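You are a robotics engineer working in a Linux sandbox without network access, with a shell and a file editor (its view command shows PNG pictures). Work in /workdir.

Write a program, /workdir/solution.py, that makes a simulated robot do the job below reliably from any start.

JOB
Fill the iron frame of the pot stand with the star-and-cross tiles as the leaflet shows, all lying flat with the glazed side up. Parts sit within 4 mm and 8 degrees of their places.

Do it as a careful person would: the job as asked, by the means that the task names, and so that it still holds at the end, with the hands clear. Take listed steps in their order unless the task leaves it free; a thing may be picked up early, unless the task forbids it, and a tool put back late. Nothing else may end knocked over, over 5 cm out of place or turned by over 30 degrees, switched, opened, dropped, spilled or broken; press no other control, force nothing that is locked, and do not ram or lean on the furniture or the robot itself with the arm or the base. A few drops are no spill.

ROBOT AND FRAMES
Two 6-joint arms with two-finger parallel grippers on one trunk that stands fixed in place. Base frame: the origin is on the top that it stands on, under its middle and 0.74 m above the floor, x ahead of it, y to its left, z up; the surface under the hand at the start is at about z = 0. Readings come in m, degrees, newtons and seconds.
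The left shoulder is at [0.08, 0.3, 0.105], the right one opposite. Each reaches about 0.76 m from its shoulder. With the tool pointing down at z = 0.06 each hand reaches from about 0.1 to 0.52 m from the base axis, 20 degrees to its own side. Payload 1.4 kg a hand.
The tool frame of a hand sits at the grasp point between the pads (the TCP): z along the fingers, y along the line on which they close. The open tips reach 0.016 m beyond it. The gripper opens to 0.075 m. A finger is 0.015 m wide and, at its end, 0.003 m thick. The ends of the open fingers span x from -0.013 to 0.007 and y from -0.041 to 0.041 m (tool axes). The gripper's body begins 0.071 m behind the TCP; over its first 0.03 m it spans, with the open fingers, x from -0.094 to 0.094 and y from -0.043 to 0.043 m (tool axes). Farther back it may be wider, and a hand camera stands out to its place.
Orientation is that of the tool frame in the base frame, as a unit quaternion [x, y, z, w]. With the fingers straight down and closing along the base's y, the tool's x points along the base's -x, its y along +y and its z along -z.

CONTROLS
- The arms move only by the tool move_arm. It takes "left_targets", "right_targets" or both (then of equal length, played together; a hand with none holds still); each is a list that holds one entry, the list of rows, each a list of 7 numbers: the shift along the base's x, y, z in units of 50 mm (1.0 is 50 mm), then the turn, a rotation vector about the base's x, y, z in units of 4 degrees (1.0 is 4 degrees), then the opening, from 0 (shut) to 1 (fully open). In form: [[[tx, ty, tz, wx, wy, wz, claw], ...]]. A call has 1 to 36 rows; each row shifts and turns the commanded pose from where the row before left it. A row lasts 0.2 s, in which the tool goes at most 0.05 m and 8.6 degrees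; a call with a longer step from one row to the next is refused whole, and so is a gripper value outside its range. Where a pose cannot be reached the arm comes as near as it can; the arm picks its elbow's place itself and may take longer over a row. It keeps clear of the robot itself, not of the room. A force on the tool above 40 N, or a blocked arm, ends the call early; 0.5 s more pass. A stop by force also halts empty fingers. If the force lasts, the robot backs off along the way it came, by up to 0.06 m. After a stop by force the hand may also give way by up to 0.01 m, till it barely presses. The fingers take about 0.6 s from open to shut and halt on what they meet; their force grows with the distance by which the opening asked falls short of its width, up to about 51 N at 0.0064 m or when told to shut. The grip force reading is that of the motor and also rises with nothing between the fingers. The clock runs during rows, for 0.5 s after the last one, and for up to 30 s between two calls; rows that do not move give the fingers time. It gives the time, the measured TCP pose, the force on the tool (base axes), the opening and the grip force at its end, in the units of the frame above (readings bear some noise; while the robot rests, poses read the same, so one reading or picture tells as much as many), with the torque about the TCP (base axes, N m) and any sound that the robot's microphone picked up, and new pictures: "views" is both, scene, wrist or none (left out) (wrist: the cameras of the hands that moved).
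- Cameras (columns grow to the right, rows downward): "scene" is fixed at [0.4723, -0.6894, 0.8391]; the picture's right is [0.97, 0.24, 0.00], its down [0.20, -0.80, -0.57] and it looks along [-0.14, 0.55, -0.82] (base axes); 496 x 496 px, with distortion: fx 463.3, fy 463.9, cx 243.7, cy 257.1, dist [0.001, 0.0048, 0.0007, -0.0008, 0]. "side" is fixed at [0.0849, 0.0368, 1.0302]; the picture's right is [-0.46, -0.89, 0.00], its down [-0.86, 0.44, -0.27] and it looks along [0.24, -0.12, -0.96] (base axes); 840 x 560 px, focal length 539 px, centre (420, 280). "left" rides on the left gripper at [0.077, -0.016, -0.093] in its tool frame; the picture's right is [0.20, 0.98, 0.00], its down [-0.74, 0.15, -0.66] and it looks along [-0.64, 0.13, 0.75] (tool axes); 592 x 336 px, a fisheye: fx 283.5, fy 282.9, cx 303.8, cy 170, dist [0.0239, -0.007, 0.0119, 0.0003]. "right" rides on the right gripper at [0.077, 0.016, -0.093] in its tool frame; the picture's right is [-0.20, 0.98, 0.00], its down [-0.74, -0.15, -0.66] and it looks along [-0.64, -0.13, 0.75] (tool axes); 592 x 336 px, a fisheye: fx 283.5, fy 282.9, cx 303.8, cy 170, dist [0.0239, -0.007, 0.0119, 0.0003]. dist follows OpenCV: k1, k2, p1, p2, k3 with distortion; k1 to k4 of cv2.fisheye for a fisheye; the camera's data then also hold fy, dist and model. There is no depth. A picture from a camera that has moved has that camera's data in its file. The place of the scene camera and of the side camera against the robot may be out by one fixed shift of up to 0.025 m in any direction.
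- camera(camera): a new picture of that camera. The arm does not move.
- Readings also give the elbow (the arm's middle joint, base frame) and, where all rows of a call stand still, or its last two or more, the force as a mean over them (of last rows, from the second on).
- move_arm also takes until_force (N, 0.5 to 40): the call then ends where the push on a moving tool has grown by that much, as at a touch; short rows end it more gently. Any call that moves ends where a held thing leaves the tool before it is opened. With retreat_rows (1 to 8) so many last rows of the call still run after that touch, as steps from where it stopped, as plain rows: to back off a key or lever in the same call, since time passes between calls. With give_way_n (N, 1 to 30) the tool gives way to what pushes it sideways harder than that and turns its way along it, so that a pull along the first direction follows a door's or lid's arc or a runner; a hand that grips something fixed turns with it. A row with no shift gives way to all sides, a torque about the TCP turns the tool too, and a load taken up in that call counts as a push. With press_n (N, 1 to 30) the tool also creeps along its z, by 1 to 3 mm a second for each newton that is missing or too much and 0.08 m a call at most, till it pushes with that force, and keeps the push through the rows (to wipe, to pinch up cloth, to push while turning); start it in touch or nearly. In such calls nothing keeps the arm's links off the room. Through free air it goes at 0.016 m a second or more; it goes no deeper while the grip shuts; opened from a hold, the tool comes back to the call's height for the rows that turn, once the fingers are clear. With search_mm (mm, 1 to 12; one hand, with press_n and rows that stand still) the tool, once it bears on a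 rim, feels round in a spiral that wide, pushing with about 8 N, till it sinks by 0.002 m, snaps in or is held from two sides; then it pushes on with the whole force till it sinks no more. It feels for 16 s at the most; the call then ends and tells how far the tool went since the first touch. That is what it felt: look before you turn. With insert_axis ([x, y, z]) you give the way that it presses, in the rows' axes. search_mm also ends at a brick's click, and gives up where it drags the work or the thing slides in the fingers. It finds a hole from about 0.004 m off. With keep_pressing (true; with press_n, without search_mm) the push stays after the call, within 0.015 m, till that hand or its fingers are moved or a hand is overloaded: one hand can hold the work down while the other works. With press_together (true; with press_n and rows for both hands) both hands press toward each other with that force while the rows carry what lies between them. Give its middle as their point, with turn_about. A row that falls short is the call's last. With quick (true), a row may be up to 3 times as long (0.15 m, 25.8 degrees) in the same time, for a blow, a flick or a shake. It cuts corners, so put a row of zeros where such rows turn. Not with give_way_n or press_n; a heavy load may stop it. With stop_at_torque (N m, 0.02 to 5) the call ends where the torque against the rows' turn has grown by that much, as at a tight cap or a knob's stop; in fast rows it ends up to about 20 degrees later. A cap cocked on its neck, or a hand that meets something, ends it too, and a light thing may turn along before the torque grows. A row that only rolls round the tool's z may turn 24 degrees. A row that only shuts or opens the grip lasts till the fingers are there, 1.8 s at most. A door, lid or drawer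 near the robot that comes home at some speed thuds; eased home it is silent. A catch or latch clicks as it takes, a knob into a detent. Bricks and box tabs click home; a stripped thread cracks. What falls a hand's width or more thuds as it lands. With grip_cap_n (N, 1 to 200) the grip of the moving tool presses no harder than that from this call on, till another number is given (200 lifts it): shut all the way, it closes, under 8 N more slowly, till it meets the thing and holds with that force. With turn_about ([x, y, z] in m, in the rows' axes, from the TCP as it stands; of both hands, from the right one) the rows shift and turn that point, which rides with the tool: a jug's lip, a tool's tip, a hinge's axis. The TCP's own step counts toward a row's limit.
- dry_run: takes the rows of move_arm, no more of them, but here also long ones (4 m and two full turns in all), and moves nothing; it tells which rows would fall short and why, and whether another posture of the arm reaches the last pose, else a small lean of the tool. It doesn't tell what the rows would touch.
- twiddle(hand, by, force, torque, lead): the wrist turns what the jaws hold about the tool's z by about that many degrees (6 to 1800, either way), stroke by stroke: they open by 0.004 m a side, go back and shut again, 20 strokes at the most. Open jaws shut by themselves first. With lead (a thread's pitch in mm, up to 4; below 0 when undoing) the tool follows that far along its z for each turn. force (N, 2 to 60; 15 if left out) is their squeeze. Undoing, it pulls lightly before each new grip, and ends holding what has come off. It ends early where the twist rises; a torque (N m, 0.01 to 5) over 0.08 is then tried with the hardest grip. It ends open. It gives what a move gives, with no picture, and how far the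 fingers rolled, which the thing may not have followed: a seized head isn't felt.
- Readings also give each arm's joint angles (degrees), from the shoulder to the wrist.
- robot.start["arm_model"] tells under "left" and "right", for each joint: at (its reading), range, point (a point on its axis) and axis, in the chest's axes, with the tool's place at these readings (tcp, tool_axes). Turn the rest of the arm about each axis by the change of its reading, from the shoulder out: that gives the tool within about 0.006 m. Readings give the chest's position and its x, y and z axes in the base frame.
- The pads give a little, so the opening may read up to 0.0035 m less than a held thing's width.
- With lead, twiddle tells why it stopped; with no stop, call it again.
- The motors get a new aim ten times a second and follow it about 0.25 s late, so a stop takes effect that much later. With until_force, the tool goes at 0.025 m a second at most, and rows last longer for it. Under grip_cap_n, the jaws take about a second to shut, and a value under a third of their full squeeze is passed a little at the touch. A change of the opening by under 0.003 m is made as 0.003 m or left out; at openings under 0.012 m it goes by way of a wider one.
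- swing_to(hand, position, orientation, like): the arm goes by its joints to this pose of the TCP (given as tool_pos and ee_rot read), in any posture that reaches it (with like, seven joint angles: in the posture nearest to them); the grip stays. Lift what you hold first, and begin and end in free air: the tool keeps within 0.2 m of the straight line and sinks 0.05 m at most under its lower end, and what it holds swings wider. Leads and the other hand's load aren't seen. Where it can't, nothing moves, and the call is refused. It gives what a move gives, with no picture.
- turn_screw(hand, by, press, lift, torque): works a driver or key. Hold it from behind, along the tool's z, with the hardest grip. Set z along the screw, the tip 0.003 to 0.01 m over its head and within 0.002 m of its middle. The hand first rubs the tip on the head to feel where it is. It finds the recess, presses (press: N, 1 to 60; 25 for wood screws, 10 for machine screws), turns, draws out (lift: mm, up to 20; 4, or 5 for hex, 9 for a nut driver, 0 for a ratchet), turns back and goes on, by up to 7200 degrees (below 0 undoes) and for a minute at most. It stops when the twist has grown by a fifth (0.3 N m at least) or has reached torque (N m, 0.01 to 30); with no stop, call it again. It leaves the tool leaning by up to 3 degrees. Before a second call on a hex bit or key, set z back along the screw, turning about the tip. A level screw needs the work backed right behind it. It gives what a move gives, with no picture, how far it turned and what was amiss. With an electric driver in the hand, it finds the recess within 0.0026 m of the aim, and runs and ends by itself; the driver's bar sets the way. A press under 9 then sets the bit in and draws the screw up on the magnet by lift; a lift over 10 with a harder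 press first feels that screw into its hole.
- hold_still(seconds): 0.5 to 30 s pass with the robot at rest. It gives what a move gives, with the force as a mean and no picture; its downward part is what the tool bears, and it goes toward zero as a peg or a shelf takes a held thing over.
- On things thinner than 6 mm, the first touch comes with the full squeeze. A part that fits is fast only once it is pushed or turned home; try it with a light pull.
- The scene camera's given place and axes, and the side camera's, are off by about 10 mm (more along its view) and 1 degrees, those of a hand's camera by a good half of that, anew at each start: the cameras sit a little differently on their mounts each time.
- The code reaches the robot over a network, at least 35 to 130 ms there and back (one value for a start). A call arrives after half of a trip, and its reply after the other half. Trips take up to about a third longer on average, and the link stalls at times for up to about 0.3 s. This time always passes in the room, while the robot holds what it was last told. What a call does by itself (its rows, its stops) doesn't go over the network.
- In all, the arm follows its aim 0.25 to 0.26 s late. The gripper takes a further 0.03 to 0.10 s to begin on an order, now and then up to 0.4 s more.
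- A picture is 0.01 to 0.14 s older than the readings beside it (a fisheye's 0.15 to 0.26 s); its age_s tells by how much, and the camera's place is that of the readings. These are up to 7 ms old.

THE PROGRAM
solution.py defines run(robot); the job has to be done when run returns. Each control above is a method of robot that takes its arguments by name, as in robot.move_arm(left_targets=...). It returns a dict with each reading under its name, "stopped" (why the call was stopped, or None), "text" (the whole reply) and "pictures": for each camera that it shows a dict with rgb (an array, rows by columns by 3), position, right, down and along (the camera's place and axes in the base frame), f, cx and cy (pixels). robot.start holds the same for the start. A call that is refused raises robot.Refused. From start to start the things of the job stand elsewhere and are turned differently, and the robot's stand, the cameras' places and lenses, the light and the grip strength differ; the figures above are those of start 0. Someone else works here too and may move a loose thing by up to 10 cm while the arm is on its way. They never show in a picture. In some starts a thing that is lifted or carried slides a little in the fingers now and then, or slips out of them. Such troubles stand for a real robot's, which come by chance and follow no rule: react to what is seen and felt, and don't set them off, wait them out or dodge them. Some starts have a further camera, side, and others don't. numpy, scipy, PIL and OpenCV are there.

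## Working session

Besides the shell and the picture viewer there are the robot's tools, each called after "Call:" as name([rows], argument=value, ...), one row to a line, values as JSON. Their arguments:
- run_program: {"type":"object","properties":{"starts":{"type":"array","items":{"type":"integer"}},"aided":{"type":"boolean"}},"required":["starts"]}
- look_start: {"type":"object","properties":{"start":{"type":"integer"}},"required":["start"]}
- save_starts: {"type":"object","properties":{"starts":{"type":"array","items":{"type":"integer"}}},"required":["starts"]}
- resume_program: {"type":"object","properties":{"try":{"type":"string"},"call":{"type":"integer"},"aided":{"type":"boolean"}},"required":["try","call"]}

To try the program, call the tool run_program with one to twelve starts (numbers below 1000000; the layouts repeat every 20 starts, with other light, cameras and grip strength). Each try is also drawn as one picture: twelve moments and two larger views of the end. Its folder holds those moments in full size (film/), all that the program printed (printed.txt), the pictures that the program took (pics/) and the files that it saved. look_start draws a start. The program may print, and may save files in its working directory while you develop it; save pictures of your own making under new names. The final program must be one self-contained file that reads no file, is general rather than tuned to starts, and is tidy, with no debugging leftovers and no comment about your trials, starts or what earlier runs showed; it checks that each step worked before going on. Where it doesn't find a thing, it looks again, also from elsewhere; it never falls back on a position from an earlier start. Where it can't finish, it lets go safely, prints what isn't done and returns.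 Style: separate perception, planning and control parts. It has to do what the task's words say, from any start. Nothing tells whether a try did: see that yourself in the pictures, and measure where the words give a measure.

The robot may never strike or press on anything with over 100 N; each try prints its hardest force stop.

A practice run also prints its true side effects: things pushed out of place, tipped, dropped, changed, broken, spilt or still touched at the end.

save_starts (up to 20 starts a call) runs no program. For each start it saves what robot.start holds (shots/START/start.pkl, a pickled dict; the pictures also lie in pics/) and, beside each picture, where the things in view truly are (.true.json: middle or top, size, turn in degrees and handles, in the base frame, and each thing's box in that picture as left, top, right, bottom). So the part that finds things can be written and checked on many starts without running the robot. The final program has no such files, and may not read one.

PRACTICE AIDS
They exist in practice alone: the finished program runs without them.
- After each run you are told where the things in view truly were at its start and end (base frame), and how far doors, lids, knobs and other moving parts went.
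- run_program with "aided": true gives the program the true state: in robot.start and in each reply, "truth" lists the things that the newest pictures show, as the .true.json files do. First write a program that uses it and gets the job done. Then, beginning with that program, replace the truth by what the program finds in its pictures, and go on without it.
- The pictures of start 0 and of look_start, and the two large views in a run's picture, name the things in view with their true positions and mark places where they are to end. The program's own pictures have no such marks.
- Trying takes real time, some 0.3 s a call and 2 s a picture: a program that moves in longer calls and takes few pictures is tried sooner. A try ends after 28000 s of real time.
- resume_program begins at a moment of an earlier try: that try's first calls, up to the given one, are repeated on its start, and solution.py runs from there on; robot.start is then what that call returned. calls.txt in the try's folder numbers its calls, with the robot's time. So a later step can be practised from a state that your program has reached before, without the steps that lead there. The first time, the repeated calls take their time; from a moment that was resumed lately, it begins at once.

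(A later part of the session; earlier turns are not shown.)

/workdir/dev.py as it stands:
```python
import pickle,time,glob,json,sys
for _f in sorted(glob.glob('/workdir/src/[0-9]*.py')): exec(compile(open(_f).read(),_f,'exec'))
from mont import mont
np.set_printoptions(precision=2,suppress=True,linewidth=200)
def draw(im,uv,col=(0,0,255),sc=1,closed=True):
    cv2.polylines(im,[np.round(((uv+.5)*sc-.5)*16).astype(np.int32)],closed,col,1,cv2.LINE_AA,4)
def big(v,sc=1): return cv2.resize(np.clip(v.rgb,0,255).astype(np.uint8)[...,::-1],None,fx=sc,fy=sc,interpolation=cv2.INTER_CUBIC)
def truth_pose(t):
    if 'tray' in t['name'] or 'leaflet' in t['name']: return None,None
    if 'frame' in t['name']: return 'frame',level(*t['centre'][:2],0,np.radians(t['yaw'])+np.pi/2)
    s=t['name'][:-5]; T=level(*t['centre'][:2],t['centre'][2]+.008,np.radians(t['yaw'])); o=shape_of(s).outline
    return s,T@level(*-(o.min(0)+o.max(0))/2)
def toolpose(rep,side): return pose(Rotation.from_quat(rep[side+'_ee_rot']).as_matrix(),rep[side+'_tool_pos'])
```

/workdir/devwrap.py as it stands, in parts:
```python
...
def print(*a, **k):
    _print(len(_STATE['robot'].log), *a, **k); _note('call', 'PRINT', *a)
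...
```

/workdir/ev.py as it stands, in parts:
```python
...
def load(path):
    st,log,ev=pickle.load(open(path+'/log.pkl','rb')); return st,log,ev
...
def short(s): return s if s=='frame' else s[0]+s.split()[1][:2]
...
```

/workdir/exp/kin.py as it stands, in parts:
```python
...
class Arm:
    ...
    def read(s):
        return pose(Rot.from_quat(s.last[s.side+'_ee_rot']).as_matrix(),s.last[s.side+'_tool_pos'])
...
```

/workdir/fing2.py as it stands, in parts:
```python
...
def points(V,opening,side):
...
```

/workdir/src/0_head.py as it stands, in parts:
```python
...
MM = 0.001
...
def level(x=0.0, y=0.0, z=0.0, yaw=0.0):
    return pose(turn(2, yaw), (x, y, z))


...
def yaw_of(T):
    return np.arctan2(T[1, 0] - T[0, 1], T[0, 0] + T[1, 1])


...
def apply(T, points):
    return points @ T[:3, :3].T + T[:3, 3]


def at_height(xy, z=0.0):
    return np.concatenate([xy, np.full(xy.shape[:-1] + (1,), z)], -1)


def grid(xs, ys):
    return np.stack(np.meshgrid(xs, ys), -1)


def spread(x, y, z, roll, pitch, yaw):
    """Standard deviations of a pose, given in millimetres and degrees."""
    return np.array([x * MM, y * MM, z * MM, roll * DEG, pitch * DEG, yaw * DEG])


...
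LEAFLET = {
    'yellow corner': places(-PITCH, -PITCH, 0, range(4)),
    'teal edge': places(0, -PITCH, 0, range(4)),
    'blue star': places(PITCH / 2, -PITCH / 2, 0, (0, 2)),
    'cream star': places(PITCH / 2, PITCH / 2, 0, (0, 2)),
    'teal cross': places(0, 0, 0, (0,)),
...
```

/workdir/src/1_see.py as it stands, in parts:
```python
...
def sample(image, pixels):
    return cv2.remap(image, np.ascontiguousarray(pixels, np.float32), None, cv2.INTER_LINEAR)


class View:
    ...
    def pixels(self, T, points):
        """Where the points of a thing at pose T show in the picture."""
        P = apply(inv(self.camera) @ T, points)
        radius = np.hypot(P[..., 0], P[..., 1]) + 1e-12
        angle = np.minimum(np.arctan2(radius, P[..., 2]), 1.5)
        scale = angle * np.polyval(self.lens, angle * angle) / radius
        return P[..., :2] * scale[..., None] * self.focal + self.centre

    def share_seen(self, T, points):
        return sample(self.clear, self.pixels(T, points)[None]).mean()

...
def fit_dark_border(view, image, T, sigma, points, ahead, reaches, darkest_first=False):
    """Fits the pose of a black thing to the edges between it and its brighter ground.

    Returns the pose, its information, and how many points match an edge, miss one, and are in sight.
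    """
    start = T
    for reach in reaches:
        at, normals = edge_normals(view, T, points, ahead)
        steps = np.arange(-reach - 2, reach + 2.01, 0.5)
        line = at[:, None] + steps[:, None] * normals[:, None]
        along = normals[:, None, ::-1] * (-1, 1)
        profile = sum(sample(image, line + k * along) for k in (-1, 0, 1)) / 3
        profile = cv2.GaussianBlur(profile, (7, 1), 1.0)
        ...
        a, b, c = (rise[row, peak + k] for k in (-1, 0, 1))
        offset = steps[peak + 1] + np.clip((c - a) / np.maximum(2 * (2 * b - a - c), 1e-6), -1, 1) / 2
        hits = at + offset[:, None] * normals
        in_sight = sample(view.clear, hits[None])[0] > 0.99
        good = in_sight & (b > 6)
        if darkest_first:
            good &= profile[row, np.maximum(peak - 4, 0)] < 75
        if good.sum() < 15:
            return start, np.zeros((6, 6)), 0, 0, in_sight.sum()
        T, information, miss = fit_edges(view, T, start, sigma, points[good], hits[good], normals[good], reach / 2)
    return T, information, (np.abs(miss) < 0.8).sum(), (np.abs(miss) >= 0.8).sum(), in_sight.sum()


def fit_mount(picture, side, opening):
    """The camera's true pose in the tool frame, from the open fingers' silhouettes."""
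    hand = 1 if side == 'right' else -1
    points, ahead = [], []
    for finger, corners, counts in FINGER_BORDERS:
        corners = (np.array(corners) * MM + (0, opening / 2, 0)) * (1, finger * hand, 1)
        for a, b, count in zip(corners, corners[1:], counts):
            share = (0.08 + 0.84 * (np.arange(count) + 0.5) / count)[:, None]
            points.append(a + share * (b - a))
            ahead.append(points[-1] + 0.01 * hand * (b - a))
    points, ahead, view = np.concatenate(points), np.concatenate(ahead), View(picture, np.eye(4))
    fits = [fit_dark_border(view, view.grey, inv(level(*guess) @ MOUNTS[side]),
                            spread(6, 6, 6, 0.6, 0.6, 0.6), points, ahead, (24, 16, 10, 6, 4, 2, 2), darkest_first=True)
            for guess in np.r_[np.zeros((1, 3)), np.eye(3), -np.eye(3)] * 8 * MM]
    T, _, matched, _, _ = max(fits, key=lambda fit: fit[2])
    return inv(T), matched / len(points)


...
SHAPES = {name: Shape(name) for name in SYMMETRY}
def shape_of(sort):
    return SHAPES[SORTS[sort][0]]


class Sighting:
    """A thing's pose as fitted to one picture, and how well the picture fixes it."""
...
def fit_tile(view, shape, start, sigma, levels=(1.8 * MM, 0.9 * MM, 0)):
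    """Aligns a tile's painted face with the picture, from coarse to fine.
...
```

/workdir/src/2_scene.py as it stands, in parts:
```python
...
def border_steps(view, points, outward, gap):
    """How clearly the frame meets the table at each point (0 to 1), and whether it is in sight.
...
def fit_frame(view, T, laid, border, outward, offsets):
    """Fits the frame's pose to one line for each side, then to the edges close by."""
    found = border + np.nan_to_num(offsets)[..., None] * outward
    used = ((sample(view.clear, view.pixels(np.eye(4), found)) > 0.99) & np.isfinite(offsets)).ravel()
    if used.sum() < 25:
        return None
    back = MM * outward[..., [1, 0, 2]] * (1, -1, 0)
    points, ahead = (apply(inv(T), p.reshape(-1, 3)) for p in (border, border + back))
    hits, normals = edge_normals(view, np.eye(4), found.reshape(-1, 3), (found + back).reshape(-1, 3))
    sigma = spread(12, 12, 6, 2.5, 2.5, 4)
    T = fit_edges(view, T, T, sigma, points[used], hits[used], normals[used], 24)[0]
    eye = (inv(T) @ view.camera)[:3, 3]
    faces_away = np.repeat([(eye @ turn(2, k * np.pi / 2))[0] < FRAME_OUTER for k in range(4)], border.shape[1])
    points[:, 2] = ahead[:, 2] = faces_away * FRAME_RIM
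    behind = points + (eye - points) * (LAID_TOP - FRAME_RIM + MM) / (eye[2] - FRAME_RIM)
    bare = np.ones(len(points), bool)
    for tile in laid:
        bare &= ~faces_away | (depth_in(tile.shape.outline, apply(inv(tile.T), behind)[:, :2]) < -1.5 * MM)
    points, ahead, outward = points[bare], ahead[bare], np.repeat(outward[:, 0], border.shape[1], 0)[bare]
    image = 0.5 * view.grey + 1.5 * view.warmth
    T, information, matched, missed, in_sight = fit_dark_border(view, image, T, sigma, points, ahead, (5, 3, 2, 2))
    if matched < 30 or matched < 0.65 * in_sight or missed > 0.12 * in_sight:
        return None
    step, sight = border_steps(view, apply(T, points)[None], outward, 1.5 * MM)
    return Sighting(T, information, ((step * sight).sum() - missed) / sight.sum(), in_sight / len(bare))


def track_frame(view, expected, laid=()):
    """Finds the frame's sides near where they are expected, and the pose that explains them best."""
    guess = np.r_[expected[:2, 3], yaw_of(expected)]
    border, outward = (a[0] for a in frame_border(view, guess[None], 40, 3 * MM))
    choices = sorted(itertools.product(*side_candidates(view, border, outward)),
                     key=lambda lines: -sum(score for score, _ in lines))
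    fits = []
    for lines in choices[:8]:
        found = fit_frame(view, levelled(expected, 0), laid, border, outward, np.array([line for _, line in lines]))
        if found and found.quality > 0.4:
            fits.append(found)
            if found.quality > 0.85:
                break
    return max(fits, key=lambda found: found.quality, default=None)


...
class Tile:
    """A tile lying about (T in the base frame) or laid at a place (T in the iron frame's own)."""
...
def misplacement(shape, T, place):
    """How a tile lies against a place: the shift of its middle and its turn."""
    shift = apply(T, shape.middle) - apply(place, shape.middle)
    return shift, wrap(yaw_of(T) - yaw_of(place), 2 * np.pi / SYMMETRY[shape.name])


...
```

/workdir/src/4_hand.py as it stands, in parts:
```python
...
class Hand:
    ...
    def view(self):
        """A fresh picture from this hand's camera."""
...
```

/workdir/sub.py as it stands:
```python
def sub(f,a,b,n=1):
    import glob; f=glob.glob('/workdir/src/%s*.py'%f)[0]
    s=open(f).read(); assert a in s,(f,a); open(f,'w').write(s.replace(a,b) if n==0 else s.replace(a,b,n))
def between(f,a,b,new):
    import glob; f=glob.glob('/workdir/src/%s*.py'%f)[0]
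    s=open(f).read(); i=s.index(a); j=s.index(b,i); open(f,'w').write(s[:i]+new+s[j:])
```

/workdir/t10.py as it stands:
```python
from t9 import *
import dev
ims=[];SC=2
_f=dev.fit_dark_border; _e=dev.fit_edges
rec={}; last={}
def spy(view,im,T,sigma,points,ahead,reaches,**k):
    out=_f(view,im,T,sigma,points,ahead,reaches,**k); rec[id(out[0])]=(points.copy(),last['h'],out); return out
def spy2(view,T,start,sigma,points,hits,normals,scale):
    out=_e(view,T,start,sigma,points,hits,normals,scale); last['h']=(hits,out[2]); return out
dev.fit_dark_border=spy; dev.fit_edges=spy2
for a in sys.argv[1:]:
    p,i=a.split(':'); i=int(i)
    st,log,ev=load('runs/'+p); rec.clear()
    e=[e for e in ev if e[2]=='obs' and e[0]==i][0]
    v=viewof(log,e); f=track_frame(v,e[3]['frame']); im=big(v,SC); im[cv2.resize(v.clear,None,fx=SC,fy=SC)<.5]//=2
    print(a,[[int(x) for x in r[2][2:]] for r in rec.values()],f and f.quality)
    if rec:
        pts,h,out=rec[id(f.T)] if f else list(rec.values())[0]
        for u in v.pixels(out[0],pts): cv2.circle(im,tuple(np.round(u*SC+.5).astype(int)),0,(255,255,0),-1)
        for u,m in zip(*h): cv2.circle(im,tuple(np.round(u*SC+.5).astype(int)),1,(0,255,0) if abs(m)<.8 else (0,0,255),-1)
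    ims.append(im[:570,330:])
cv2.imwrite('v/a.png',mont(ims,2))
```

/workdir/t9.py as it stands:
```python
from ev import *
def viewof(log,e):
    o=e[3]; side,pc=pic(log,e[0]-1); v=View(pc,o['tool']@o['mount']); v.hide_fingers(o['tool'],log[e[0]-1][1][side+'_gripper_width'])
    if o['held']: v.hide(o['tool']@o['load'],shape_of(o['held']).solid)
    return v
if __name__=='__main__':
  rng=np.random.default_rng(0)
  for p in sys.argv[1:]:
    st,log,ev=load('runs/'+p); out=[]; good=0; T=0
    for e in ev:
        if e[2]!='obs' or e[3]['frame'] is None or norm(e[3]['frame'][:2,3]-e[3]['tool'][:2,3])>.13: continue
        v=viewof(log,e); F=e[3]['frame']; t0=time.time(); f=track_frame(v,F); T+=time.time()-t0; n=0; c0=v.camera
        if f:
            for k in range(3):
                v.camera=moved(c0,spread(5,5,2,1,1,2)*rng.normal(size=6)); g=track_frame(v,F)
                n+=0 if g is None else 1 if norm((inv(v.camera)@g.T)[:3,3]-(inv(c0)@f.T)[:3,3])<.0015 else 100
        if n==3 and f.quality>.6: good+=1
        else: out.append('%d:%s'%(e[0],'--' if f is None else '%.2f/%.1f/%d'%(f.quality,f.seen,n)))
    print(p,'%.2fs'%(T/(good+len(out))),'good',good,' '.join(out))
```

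View /workdir/v/c.png

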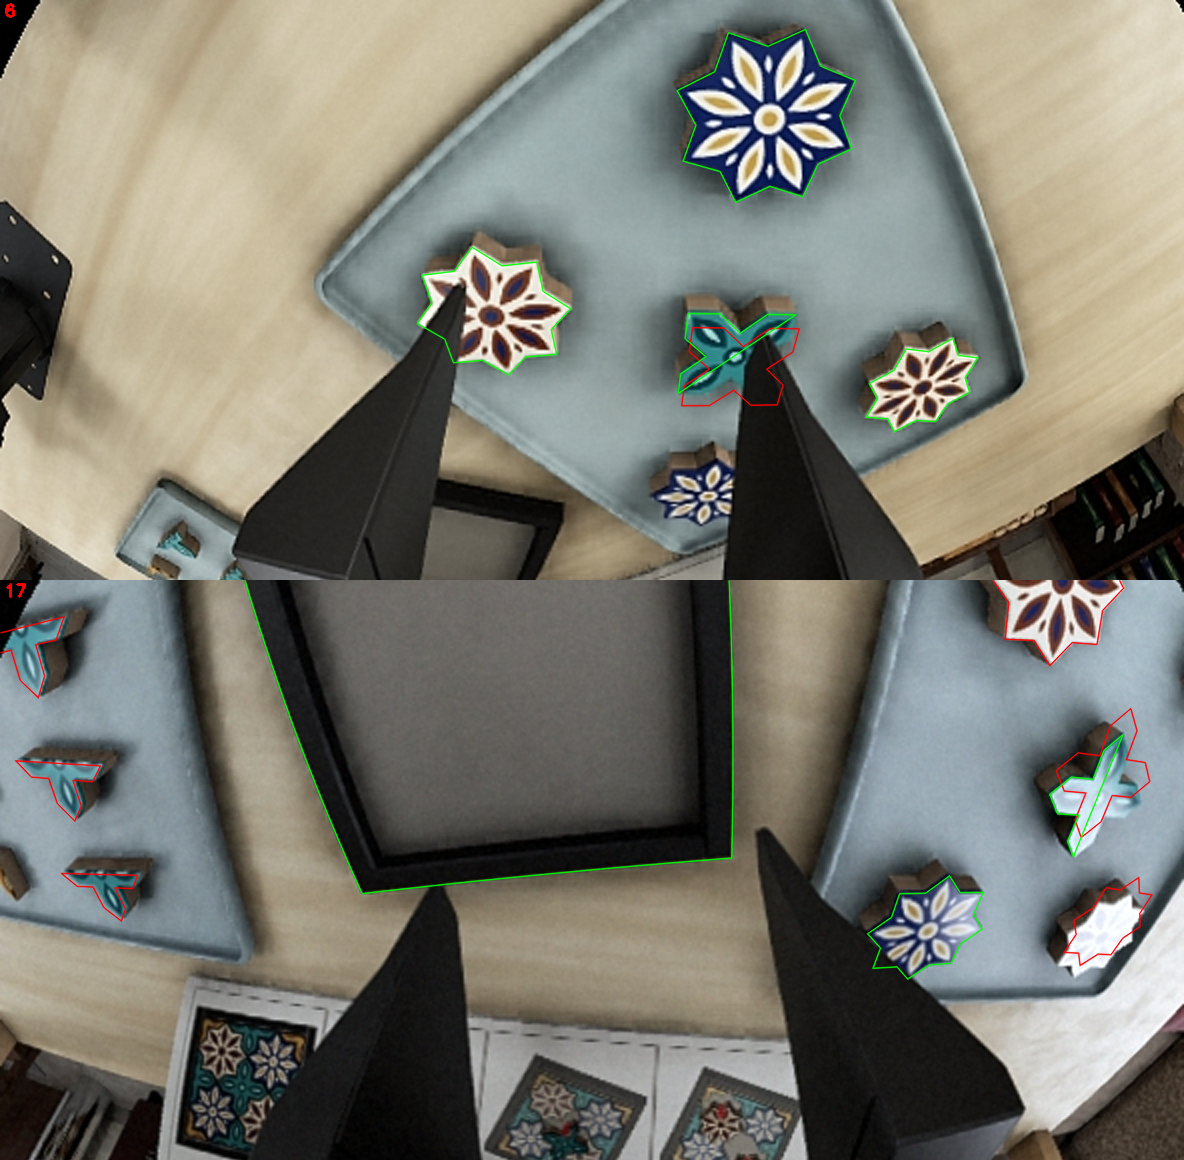

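```bash
cd /workdir && cat > t15.py <<'E'
from t9 import *
def other(v,T):
    O=T@level(yaw=np.pi); sh=SHAPES['edge']
    f=fit_tile(v,sh,O,spread(1,1,1,1,1,1),levels=(0.9*MM,0))
    xs=np.linspace(-28,28,29)*MM
    a,b=(sample(v.rgb,v.pixels(T,at_height(grid(xs,s*np.array([2.5,3.5,4.5])*MM)))) for s in (1,-1))
    c=sample(v.clear,v.pixels(T,at_height(grid(xs,np.array([2.5,3.5,4.5])*-MM))))*sample(v.clear,v.pixels(T,at_height(grid(xs,np.array([2.5,3.5,4.5])*MM))))>.99
    d=np.median(norm(a-b,axis=-1)[c]) if c.sum()>10 else np.nan
    return v.share_seen(O,sh.face),(f.quality if f else np.nan),d
R={'teal edge':[],'teal cross':[]}
for p in sys.argv[1:]:
    st,log,ev=load('runs/'+p)
    for e in ev:
        if e[2]!='obs' or e[0]>700: continue
        o=e[3]
        if o['caller'] not in ('survey','search','see'): continue
        v=None
        for s,T,pl,fl,seen in o['tiles']:
            if s in R and seen and pl is None:
                v=v or viewof(log,e)
                for k in range(1 if s=='teal edge' else 4):
                    R[s].append((p,e[0],*other(v,T@level(yaw=k*np.pi/2))))
for s in R:
    a=np.array([r[2:] for r in R[s]]); ok=a[:,0]>.6
    print(s,len(a),ok.sum()); print(np.nanpercentile(a[ok],[0,2,10,50,90,98,100],axis=0))
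    if s=='teal edge': print([(r[0],r[1],*np.round(r[2:],2).tolist()) for r in R[s] if r[3]>.6 or r[4]<25])
E
time python t15.py 008_start1 008_start7 008_start3 008_start14 007_start2
```

```text
teal edge 275 266
[[  0.67  -0.6    2.  ]
 [  0.73  -0.3    3.75]
 [  0.87   0.05   5.75]
 [  1.     0.38  64.44]
 [  1.     0.97  87.78]
 [  1.     0.97 150.21]
 [  1.     0.97 304.05]]
[('008_start1', 17, 1.0, 0.79, 12.02), ('008_start1', 305, 1.0, 0.94, 5.21), ('008_start1', 310, 1.0, 0.91, 5.38), ('008_start1', 320, 1.0, 0.91, 7.53), ('008_start1', 333, 1.0, 0.97, 7.03), ('008_start1', 350, 1.0, 0.97, 5.37), ('008_start1', 354, 1.0, 0.97, 4.94), ('008_start1', 360, 1.0, 0.97, 9.68), ('008_start1', 364, 1.0, 0.97, 11.01), ('008_start1', 377, 1.0, 0.97, 5.54), ('008_start1', 394, 1.0, 0.97, 6.52), ('008_start1', 399, 1.0, 0.97, 5.88), ('008_start1', 408, 1.0, 0.97, 8.62), ('008_start1', 421, 1.0, 0.97, 6.85), ('008_start1', 438, 1.0, 0.97, 6.48), ('008_start1', 440, 1.0, 0.97, 7.31), ('008_start1', 445, 1.0, 0.97, 10.43), ('008_start1', 458, 1.0, 0.97, 8.82), ('008_start1', 475, 1.0, 0.97, 7.91), ('008_start1', 478, 1.0, 0.97, 4.21), ('008_start1', 484, 1.0, 0.97, 8.29), ('008_start1', 497, 1.0, 0.97, 6.86), ('008_start1', 514, 1.0, 0.97, 6.71), ('008_start1', 517, 1.0, 0.97, 5.8), ('008_start1', 524, 1.0, 0.97, 9.18), ('008_start1', 537, 1.0, 0.97, 6.76), ('008_start1', 554, 1.0, 0.97, 9.57), ('008_start1', 556, 1.0, 0.97, 5.2), ('008_start1', 562, 1.0, 0.97, 7.19), ('008_start1', 566, 1.0, 0.97, 7.79), ('008_start1', 579, 1.0, 0.97, 5.7), ('008_start1', 596, 1.0, 0.97, 5.56), ('008_start1', 599, 1.0, 0.97, 7.71), ('008_start1', 605, 1.0, 0.97, 9.94), ('008_start1', 618, 1.0, 0.97, 8.28), ('008_start1', 635, 1.0, 0.97, 7.92), ('008_start1', 640, 1.0, 0.97, 4.72), ('008_start1',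 647, 1.0, 0.97, 7.34), ('008_start1', 660, 1.0, 0.97, 7.81), ('008_start1', 668, 1.0, 0.97, 7.2), ('008_start1', 671, 1.0, 0.97, 4.68), ('008_start1', 675, 1.0, 0.97, 7.37), ('008_start1', 678, 1.0, 0.97, 9.43), ('008_start1', 691, 1.0, 0.94, 7.08), ('008_start1', 696, 0.94, 0.95, 4.31), ('008_start1', 699, 1.0, 0.95, 4.04), ('008_start7', 6, 0.29, 0.94, 8.72), ('008_start7', 379, 1.0, 0.92, 5.37), ('008_start7', 382, 1.0, 0.9, 4.49), ('008_start7', 385, 1.0, 0.89, 4.12), ('008_start7', 397, 1.0, 0.97, 3.62), ('008_start7', 402, 1.0, 0.97, 4.25), ('008_start7', 405, 1.0, 0.97, 5.51), ('008_start7', 417, 0.7, 0.97, 11.12), ('008_start7', 421, 0.7, 0.97, 19.53), ('008_start7', 425, 0.69, 0.97, 17.1), ('008_start7', 429, 0.69, 0.97, 19.08), ('008_start7', 433, 1.0, 0.97, 3.11), ('008_start7', 438, 1.0, 0.97, 3.52), ('008_start7', 445, 0.69, 0.97, 11.74), ('008_start7', 480, 1.0, 0.94, 4.94), ('008_start7', 482, 1.0, 0.95, 8.96), ('008_start7', 488, 1.0, 0.95, 6.65), ('008_start7', 492, 1.0, 0.95, 6.69), ('008_start7', 496, 1.0, 0.94, 7.93), ('008_start7', 500, 1.0, 0.95, 8.62), ('008_start7', 504, 1.0, 0.94, 2.68), ('008_start7', 506, 1.0, 0.94, 2.0), ('008_start7', 515, 1.0, 0.96, 4.46), ('008_start7', 517, 1.0, 0.96, 9.22), ('008_start7', 519, 1.0, 0.95, 3.61), ('008_start7', 526, 1.0, 0.94, 11.13), ('008_start7', 668, 1.0, 0.96, 4.34), ('008_start3', 85, 1.0, 0.64, 48.3), ('008_start14', 13, 0.32, 0.03, 7.16), ('008_start14', 336, 0.79, 0.65, 71.65), ('008_start14', 340, 0.8, 0.62, 70.75)]
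teal cross 192 173
[[ 0.6   0.82  2.38]
 [ 0.63  0.86  2.75]
 [ 0.71  0.91  3.19]
 [ 1.    0.95  5.22]
 [ 1.    0.97 13.26]
 [ 1.    0.97 19.97]
 [ 1.    0.98 37.32]]
real	0m22.722s
user	0m41.711s
sys	0m0.567s
```

```bash
cd /workdir && python t10.py 008_start3:200 008_start3:211 008_start3:222 008_start3:438; python rep.py 008_start3 008_start14 -r; python ev.py 008_start3 170 260 | cut -c1-200
```

```text
008_start3:200 [[90, 23, 121], [66, 28, 120], [90, 23, 121], [90, 23, 121], [70, 23, 120], [90, 23, 121], [90, 23, 121], [65, 30, 124]] None
008_start3:211 [[90, 22, 123], [66, 30, 127], [90, 22, 123], [90, 22, 123], [70, 26, 123], [90, 22, 123], [90, 22, 123], [66, 31, 127]] None
008_start3:222 [[90, 25, 123], [69, 28, 124], [90, 25, 123], [90, 25, 123], [73, 24, 122], [90, 25, 123], [90, 25, 123], [66, 31, 126]] None
008_start3:438 [[46, 4, 58], [39, 0, 57], [35, 8, 56], [19, 10, 60]] 0.705153668401013
008_start3 1149s 769 ok13 worst [2. 1. 0.] {'search': 5, 'set_down': 2, 'correct': 2, 'tamp': 1} slips ['30:yco(4mm,4)']
     4.0/4 4.0/4 4.0/4 4.0/4 4.0/5 4.0/4 3.6/5 4.0/4 4.0/5 4.0/4 0.6/9 0.3/6 -0.8/5 -0.8/13 0.3/9 0.6/4
     200 Setback: the frame is not where it was.
     211 Setback: the frame is not where it was.
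     222 Setback: the frame is not where it was.
     438 Setback: the frame is not where it was.
     718 Setback: the teal cross tile is not where it was.
008_start14 1052s 674 ok13 worst [2.3 2.  0. ] {'search': 1, 'correct': 3, 'tamp': 1} slips []
     4.0/4 4.0/4 4.0/5 4.0/5 4.0/4 4.0/4 4.0/4 4.0/4 4.0/4 -1.0/5 0.6/5 0.9/5 1.4/16 -0.7/4
     404 Setback: the blue star tile is not where it was.
170   see r [ 468.7 -572.2   38.3] err [ 3.2  1.  -2.7] yco0.95/1.0 
174   see r [ 469.  -573.6   44.8] err [ 3.2  1.  -2.8] yco0.95/1.0 
182   see r [ 468.5 -569.3   31.9] err [ 3.1  0.9 -3. ] yco0.84/0.9 
186   see r [ 467.4 -569.6   29.2] err [ 3.4  0.9 -2.9] yco0.84/0.8 
189   pick r [ 468.1 -569.8   58. ] err [ 3.4  0.9 -2.9] yco*0.90/0.4 load [15.9 -5.4  1.6] w8.4
189 297s == lay 
191   see_frame r [ 470.9 -231.2   59.4] err [ 3.7  0.7 -2.2] frame0.58/0.7 yco0.94/1.0 load [15.9 -5.4  1.6] w8.4
195   see_frame r [ 468.8 -226.5   49. ] err [ 3.4  0.7 -1.9] frame0.47/0.7 yco0.94/1.0 load [15.9 -5.4  1.6] w8.4
200   see_frame r [ 469.5 -226.7   43.4] err [ 3.8  0.8 -2. ] yco0.94/1.0 load [15.9 -5.4  1.6] w8.4
200 316s == PRINT Setback: the frame is not where it was.
200 316s == regroup 
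201 318s == search 
204   search r [ 369.6 -188.5  122.1] err [ 1.2  0.1 -2.5] frame0.70/0.8 cst0.96/0.8 bst0.95/1.0 load [15.7 -5.3  1.7] w8.4
204 323s == lay 
206   see_frame r [ 470.  -233.2   61.9] err [ 3.8  0.8 -2.1] frame0.58/0.7 yco0.95/1.0 load [15.7 -5.3  1.7] w8.4
211   see_frame r [ 469.2 -228.8   50.4] err [ 4.   0.8 -2.2] yco0.94/1.0 load [15.7 -5.3  1.7] w8.4
211 340s == PRINT Setback: the frame is not where it was.
211 340s == regroup 
212 342s == search 
215   search r [ 369.3 -188.3  122.1] err [ 1.   0.2 -2.4] frame0.69/0.8 cst0.96/0.8 bst0.95/1.0 load [15.7 -5.3  1.7] w8.4
215 347s == lay 
217   see_frame r [ 470.2 -233.    62.8] err [ 3.9  0.7 -2. ] frame0.59/0.7 yco0.95/1.0 load [15.7 -5.3  1.7] w8.4
222   see_frame r [ 469.6 -229.    49.3] err [ 3.8  0.8 -2.2] yco0.94/1.0 load [15.7 -5.3  1.7] w8.4
222 362s == PRINT Setback: the frame is not where it was.
222 362s == regroup 
223 364s == search 
226   search r [ 368.9 -188.2  123.2] err [ 0.9  0.3 -2.5] frame0.69/0.8 cst0.96/0.8 bst0.95/1.0 load [15.7 -5.3  1.7] w8.4
226 370s == plan_relay  
228   plan_relay r [ 298.6 -487.1  126.9] err [ 1.2  1.3 -2.4] ted0.98/0.6 ted0.98/1.0 ted0.97/1.0 yco*0.94/0.4 load [16.1 -5.4  1.6] w8.4
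229 382s == set_down 
231   set_down r [ 148.  -642.1   70.3] err [ 1.2  1.3 -2.4] yco*0.91/0.4 load [16.3 -5.3  1. ] w8.4
233 391s == let_go 
238   see r [ 146.9 -640.1   65.1] err [ 0.8  1.7 -1.6] yco0.96/1.0 
238 397s == pick  right yellow corner lean0 cost0.2
240   see r [ 150.4 -640.1   53.6] err [ 0.2  2.6 -1.4] yco0.96/1.0 
243   see r [ 152.9 -640.2   37.5] err [-0.   3.2 -1.4] yco0.95/1.0 
247   see r [ 148.9 -640.1   26. ] err [ 0.   3.6 -1.6] yco0.93/1.0 
250   pick r [ 148.9 -640.2   56.5] err [ 0.   3.6 -1.6] yco*0.94/0.6 load [20.1 -5.3 10.1] w8.4
250 412s == lay 
252   see_frame r [ 468.3 -223.9   64.7] err [ 1.8  1.  -2.4] frame0.66/0.7 yco0.96/1.0 yco*0.92/0.6 load [19.9 -5.4 10.5] w8.4
255   see_frame r [ 469.2 -225.5   51.4] err [ 1.9  1.  -2.4] frame0.65/0.7 yco0.96/1.0 yco*0.92/0.6 load [19.9 -5.3 10.4] w8.4
```

View /workdir/v/a.png

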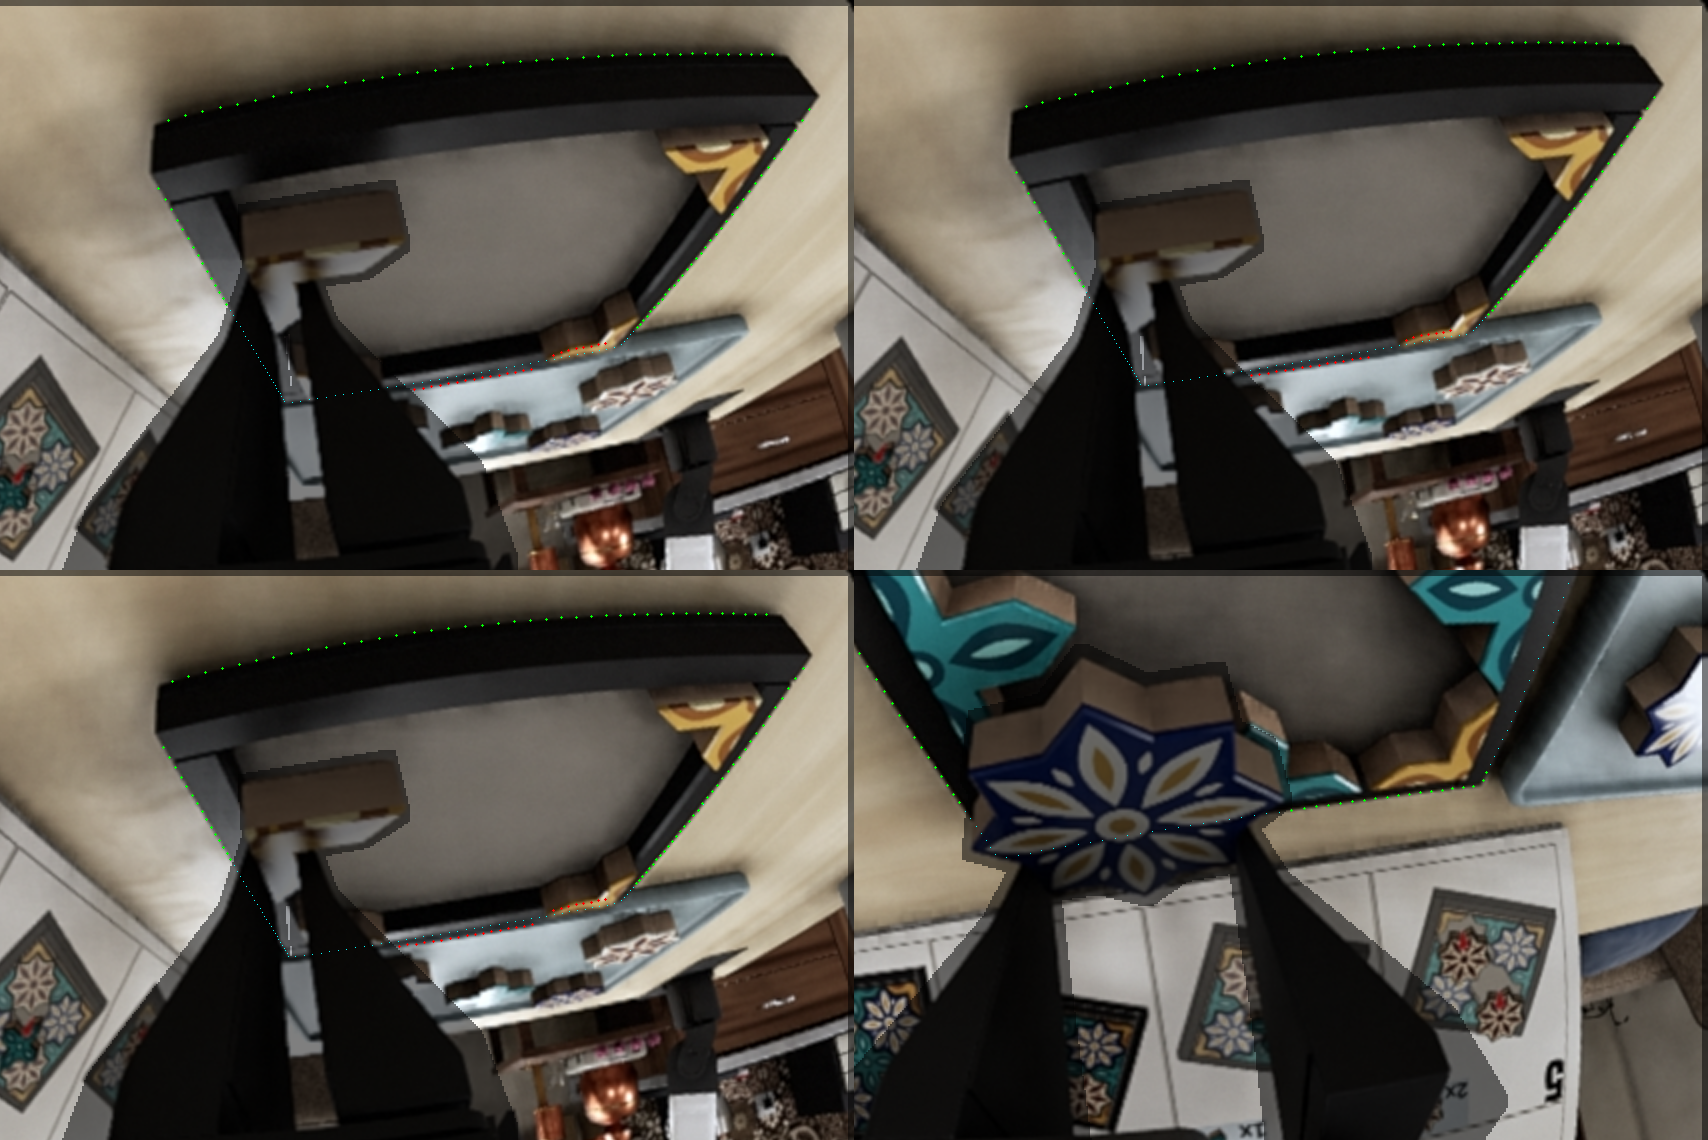

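```bash
cd /workdir && cp -r src src_bak1 && sed -i 's/f=track_frame(v,F); T+=/L=laidof(e); f=track_frame(v,F,L); T+=/; s/g=track_frame(v,F)/g=track_frame(v,F,L)/' t9.py && python - <<'E'
s=open('t9.py').read()
s=s.replace("if __name__","""def laidof(e):
    o=e[3]; return [Tile(s,inv(o['frame'])@T,False) for s,T,pl,fl,sn in o['tiles'] if pl is not None]
if __name__""")
open('t9.py','w').write(s)
E
(time python t9.py 008_start3 008_start14 007_start2) 2>&1 | cut -c1-900
python - <<'E'
from sub import *
sub('1',"""    Returns the pose, its information, and how many points match an edge, miss one, and are in sight.
""","""    Returns the pose, its information, and which points match an edge, miss one, and are in sight.
""")
sub('1',"""            return start, np.zeros((6, 6)), 0, 0, in_sight.sum()
""","""            return start, np.zeros((6, 6)), np.zeros_like(good), good, in_sight
""")
sub('1',"""    return T, information, (np.abs(miss) < 0.8).sum(), (np.abs(miss) >= 0.8).sum(), in_sight.sum()
""","""    matched = good.copy()
    matched[good] = np.abs(miss) < 0.8
    return T, information, matched, good & ~matched, in_sight
""")
sub('1',"""    T, _, matched, _, _ = max(fits, key=lambda fit: fit[2])
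    return inv(T), matched / len(points)
""","""    T, _, matched, _, _ = max(fits, key=lambda fit: fit[2].sum())
    return inv(T), matched.mean()
""")
between('2',"    points, ahead, outward = points[bare]","def track_frame","""    sides = np.repeat(np.arange(4), border.shape[1])
    image, used = 0.5 * view.grey + 1.5 * view.warmth, bare
    while True:
        T, information, matched, missed, in_sight = fit_dark_border(
            view, image, T, sigma, points[used], ahead[used], (5, 3, 2, 2))
        if matched.sum() >= max(30, 0.65 * in_sight.sum()) and missed.sum() <= 0.12 * in_sight.sum():
            break
        # One side may have a tray behind it and show no clear edge.
        worst = np.bincount(sides[used], 1.0 * in_sight - 2 * matched, 4).argmax()
        if used is not bare or np.delete(np.bincount(sides[used], matched, 4), worst).min() < 10:
            return None
        used = bare & (sides != worst)
    step, sight = border_steps(view, apply(T, points[bare])[None], outward[sides[bare], 0], 1.5 * MM)
    return Sighting(T, information, ((step * sight).sum() - missed.sum()) / sight.sum(), sight.sum() / len(bare))


""")
E
(time python t9.py 008_start3 008_start14 007_start2) 2>&1 | cut -c1-900
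```

```text
008_start3 0.10s good 83 33:0.59/0.7/3 37:0.59/0.7/3 43:0.55/0.7/3 109:0.83/0.6/102 191:0.58/0.7/2 195:0.47/0.7/102 200:-- 206:0.58/0.7/3 211:-- 217:0.59/0.7/3 222:-- 306:0.52/0.7/3 443:0.71/0.3/102 454:0.68/0.4/102 459:0.69/0.4/101 464:0.70/0.4/102 467:0.68/0.4/201 472:0.69/0.4/201 481:0.68/0.4/201 486:0.64/0.4/102 491:0.81/0.5/201 756:0.83/0.5/102 764:0.85/0.4/102
008_start14 0.04s good 87 87:0.88/0.6/102 452:0.97/0.4/102 529:0.88/0.4/102 535:0.90/0.4/102 540:0.90/0.3/300 550:0.86/0.4/201 555:0.92/0.3/300 560:0.94/0.3/201 570:0.91/0.4/102 581:0.89/0.4/102 596:0.91/0.3/201 601:0.90/0.3/201 611:0.92/0.4/102 622:0.93/0.5/102
007_start2 0.06s good 124 580:0.96/0.4/102

real	1m31.793s
user	1m31.785s
sys	0m0.176s
008_start3 0.10s good 78 33:0.59/0.7/3 37:0.59/0.7/3 43:0.55/0.7/3 109:0.83/0.6/102 191:0.60/0.7/102 195:0.58/0.7/201 200:0.57/0.7/101 206:0.60/0.7/3 211:0.58/0.7/102 217:0.59/0.7/201 222:0.57/0.7/102 306:0.52/0.7/3 443:0.71/0.3/102 449:0.68/0.4/201 454:0.68/0.4/201 459:0.69/0.4/2 464:0.70/0.4/102 467:0.68/0.4/102 472:0.69/0.4/300 481:0.68/0.4/201 486:0.64/0.4/300 491:0.81/0.5/102 520:0.73/0.4/102 539:0.70/0.4/102 544:0.69/0.4/102 746:0.84/0.4/201 759:0.83/0.4/201 764:0.85/0.4/201
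008_start14 0.04s good 89 431:0.99/0.4/102 529:0.88/0.4/102 535:0.90/0.4/102 540:0.90/0.3/201 550:0.86/0.4/102 555:0.92/0.3/201 576:0.88/0.4/102 581:0.89/0.4/201 596:0.91/0.3/300 601:0.90/0.3/201 617:0.92/0.4/102 622:0.93/0.5/102
007_start2 0.06s good 122 172:0.72/0.6/102 337:0.61/0.6/2 580:0.96/0.4/102

real	1m29.602s
user	1m29.577s
sys	0m0.184s
```

```bash
cd /workdir && cat > t16.py <<'E'
from t9 import *
def truth_at(log,i):
    acc={}
    for kw,r in log[:i]:
        if r.get('truth'):
            for t in r['truth']: acc[(t['name'],t.get('id'))]=t
            last=r['truth']
    return last
def local_truth(tr):
    P=[(truth_pose(t),t) for t in tr]; F=[T for (k,T),t in P if k=='frame']
    if not F: return None
    F=F[0]; F=F@level(yaw=-round(yaw_of(F)/(np.pi/2))*np.pi/2)
    return [(k,inv(F)@T,t) for (k,T),t in P if k in LEAFLET]
def state(log,e):
    o=e[3]; lt=local_truth(truth_at(log,e[0])); out=[]
    if lt is None: return ''
    for s,T,pl,fl,sn in o['tiles']:
        if pl is None: continue
        L=inv(o['frame'])@T; sh=shape_of(s); m=misplacement(sh,L,pl)
        c=[(misplacement(sh,A,pl),t) for k,A,t in lt if k==s]; c=min(c,key=lambda c:norm(c[0][0])) if c else None
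        tt='(%.1f %.1f %.0f%s)'%(*c[0][0][:2]*1e3,c[0][1]*57.3,' z%.1f t%.0f'%(c[0][0][2]*1e3,c[1]['tilt']) if abs(c[0][0][2])>.0006 else '') if c and norm(c[0][0])<.02 else '(?)'
        out.append('%s[%d,%d] %.1f %.1f %.1f%s%s'%(short(s),*np.sign(pl[:2,3].round(3)),*m[0][:2]*1e3,m[1]*57.3,'' if fl else ' NF',tt))
    return ' | '.join(out)
if __name__=='__main__':
    st,log,ev=load('runs/'+sys.argv[1])
    for i in sys.argv[2:]:
        e=[e for e in ev if e[2]=='obs' and e[0]<=int(i)][-1]; print(e[0],state(log,e))
E
python ev.py 008_start3 425 770 | grep -v "^[0-9]*   see r\|^[0-9]*   see l" | cut -c1-75 | awk '/==/{print}' | tr '\n' ';'; echo; python ev.py 008_start14 400 770 | cut -c1-75 | awk '/==/{print}' | tr '\n' ';'; python -c "
from ev import *
st,log,ev=load('runs/008_start3'); print([r['truth'] for k,r in log if r.get('truth')][-1][:3])"
```

```text
436 673s == lay ;438 679s == PRINT Setback: the frame is not where it was.;438 679s == regroup ;439 681s == search ;441 684s == lay ;486 739s == let_go ;491 745s == pick  right blue star lean24 cost0.8;512 773s == lay ;544 811s == let_go ;549 817s == pick  right cream star lean0 cost0.0;565 842s == lay ;593 883s == let_go ;598 890s == park ;599 895s == plan_relay  ;602 903s == pick  left cream star lean0 cost0.3;620 931s == set_down ;624 941s == let_go ;629 946s == park ;631 955s == pick  right cream star lean0 cost0.0;647 980s == lay ;693 1040s == let_go ;698 1047s == pick  right teal cross lean16 cost0.7;718 1071s == PRINT Setback: the teal cross tile is not where it was.;718 1071s == regroup ;719 1073s == search  ;722 1077s == pick  right teal cross lean24 cost0.8;740 1105s == lay ;759 1129s == let_go ;764 1136s == inspect ;768 1144s == withdraw ;768 1144s == park ;769 1150s == PRINT All tiles lie flat in their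 places.;
402 652s == pick  right blue star lean0 cost0.0;404 659s == PRINT Setback: the blue star tile is not where it was.;404 659s == regroup ;405 661s == search  ;407 666s == pick  right blue star lean0 cost0.0;422 693s == lay ;452 738s == let_go ;457 745s == correct ;459 748s == tamp ;465 757s == pick  right cream star lean0 cost0.0;478 776s == lay ;504 811s == let_go ;509 817s == park ;510 820s == pick  left cream star lean24 cost0.8;527 844s == lay ;617 954s == let_go ;622 962s == correct ;622 962s == park ;625 976s == pick  right teal cross lean8 cost0.3;643 1000s == lay ;662 1026s == let_go ;667 1033s == inspect ;673 1046s == withdraw ;673 1046s == park ;674 1052s == PRINT All tiles lie flat in their places.;[{'name': 'iron tile frame', 'centre': [0.405, -0.176, 0.009], 'size': [0.169, 0.169, 0.018], 'yaw': -90.0, 'tilt': 0, 'foot_top_z': [0.0, 0.018]}, {'name': 'teal edge tile', 'centre': [0.406, -0.121, 0.015], 'size': [0.069, 0.035, 0.016], 'yaw': -180.0, 'tilt': 0, 'foot_top_z': [0.007, 0.023]}, {'name': 'yellow corner tile', 'centre': [0.351, -0.231, 0.015], 'size': [0.034, 0.034, 0.016], 'yaw': 1.0, 'tilt': 0, 'foot_top_z': [0.007, 0.023]}]
```

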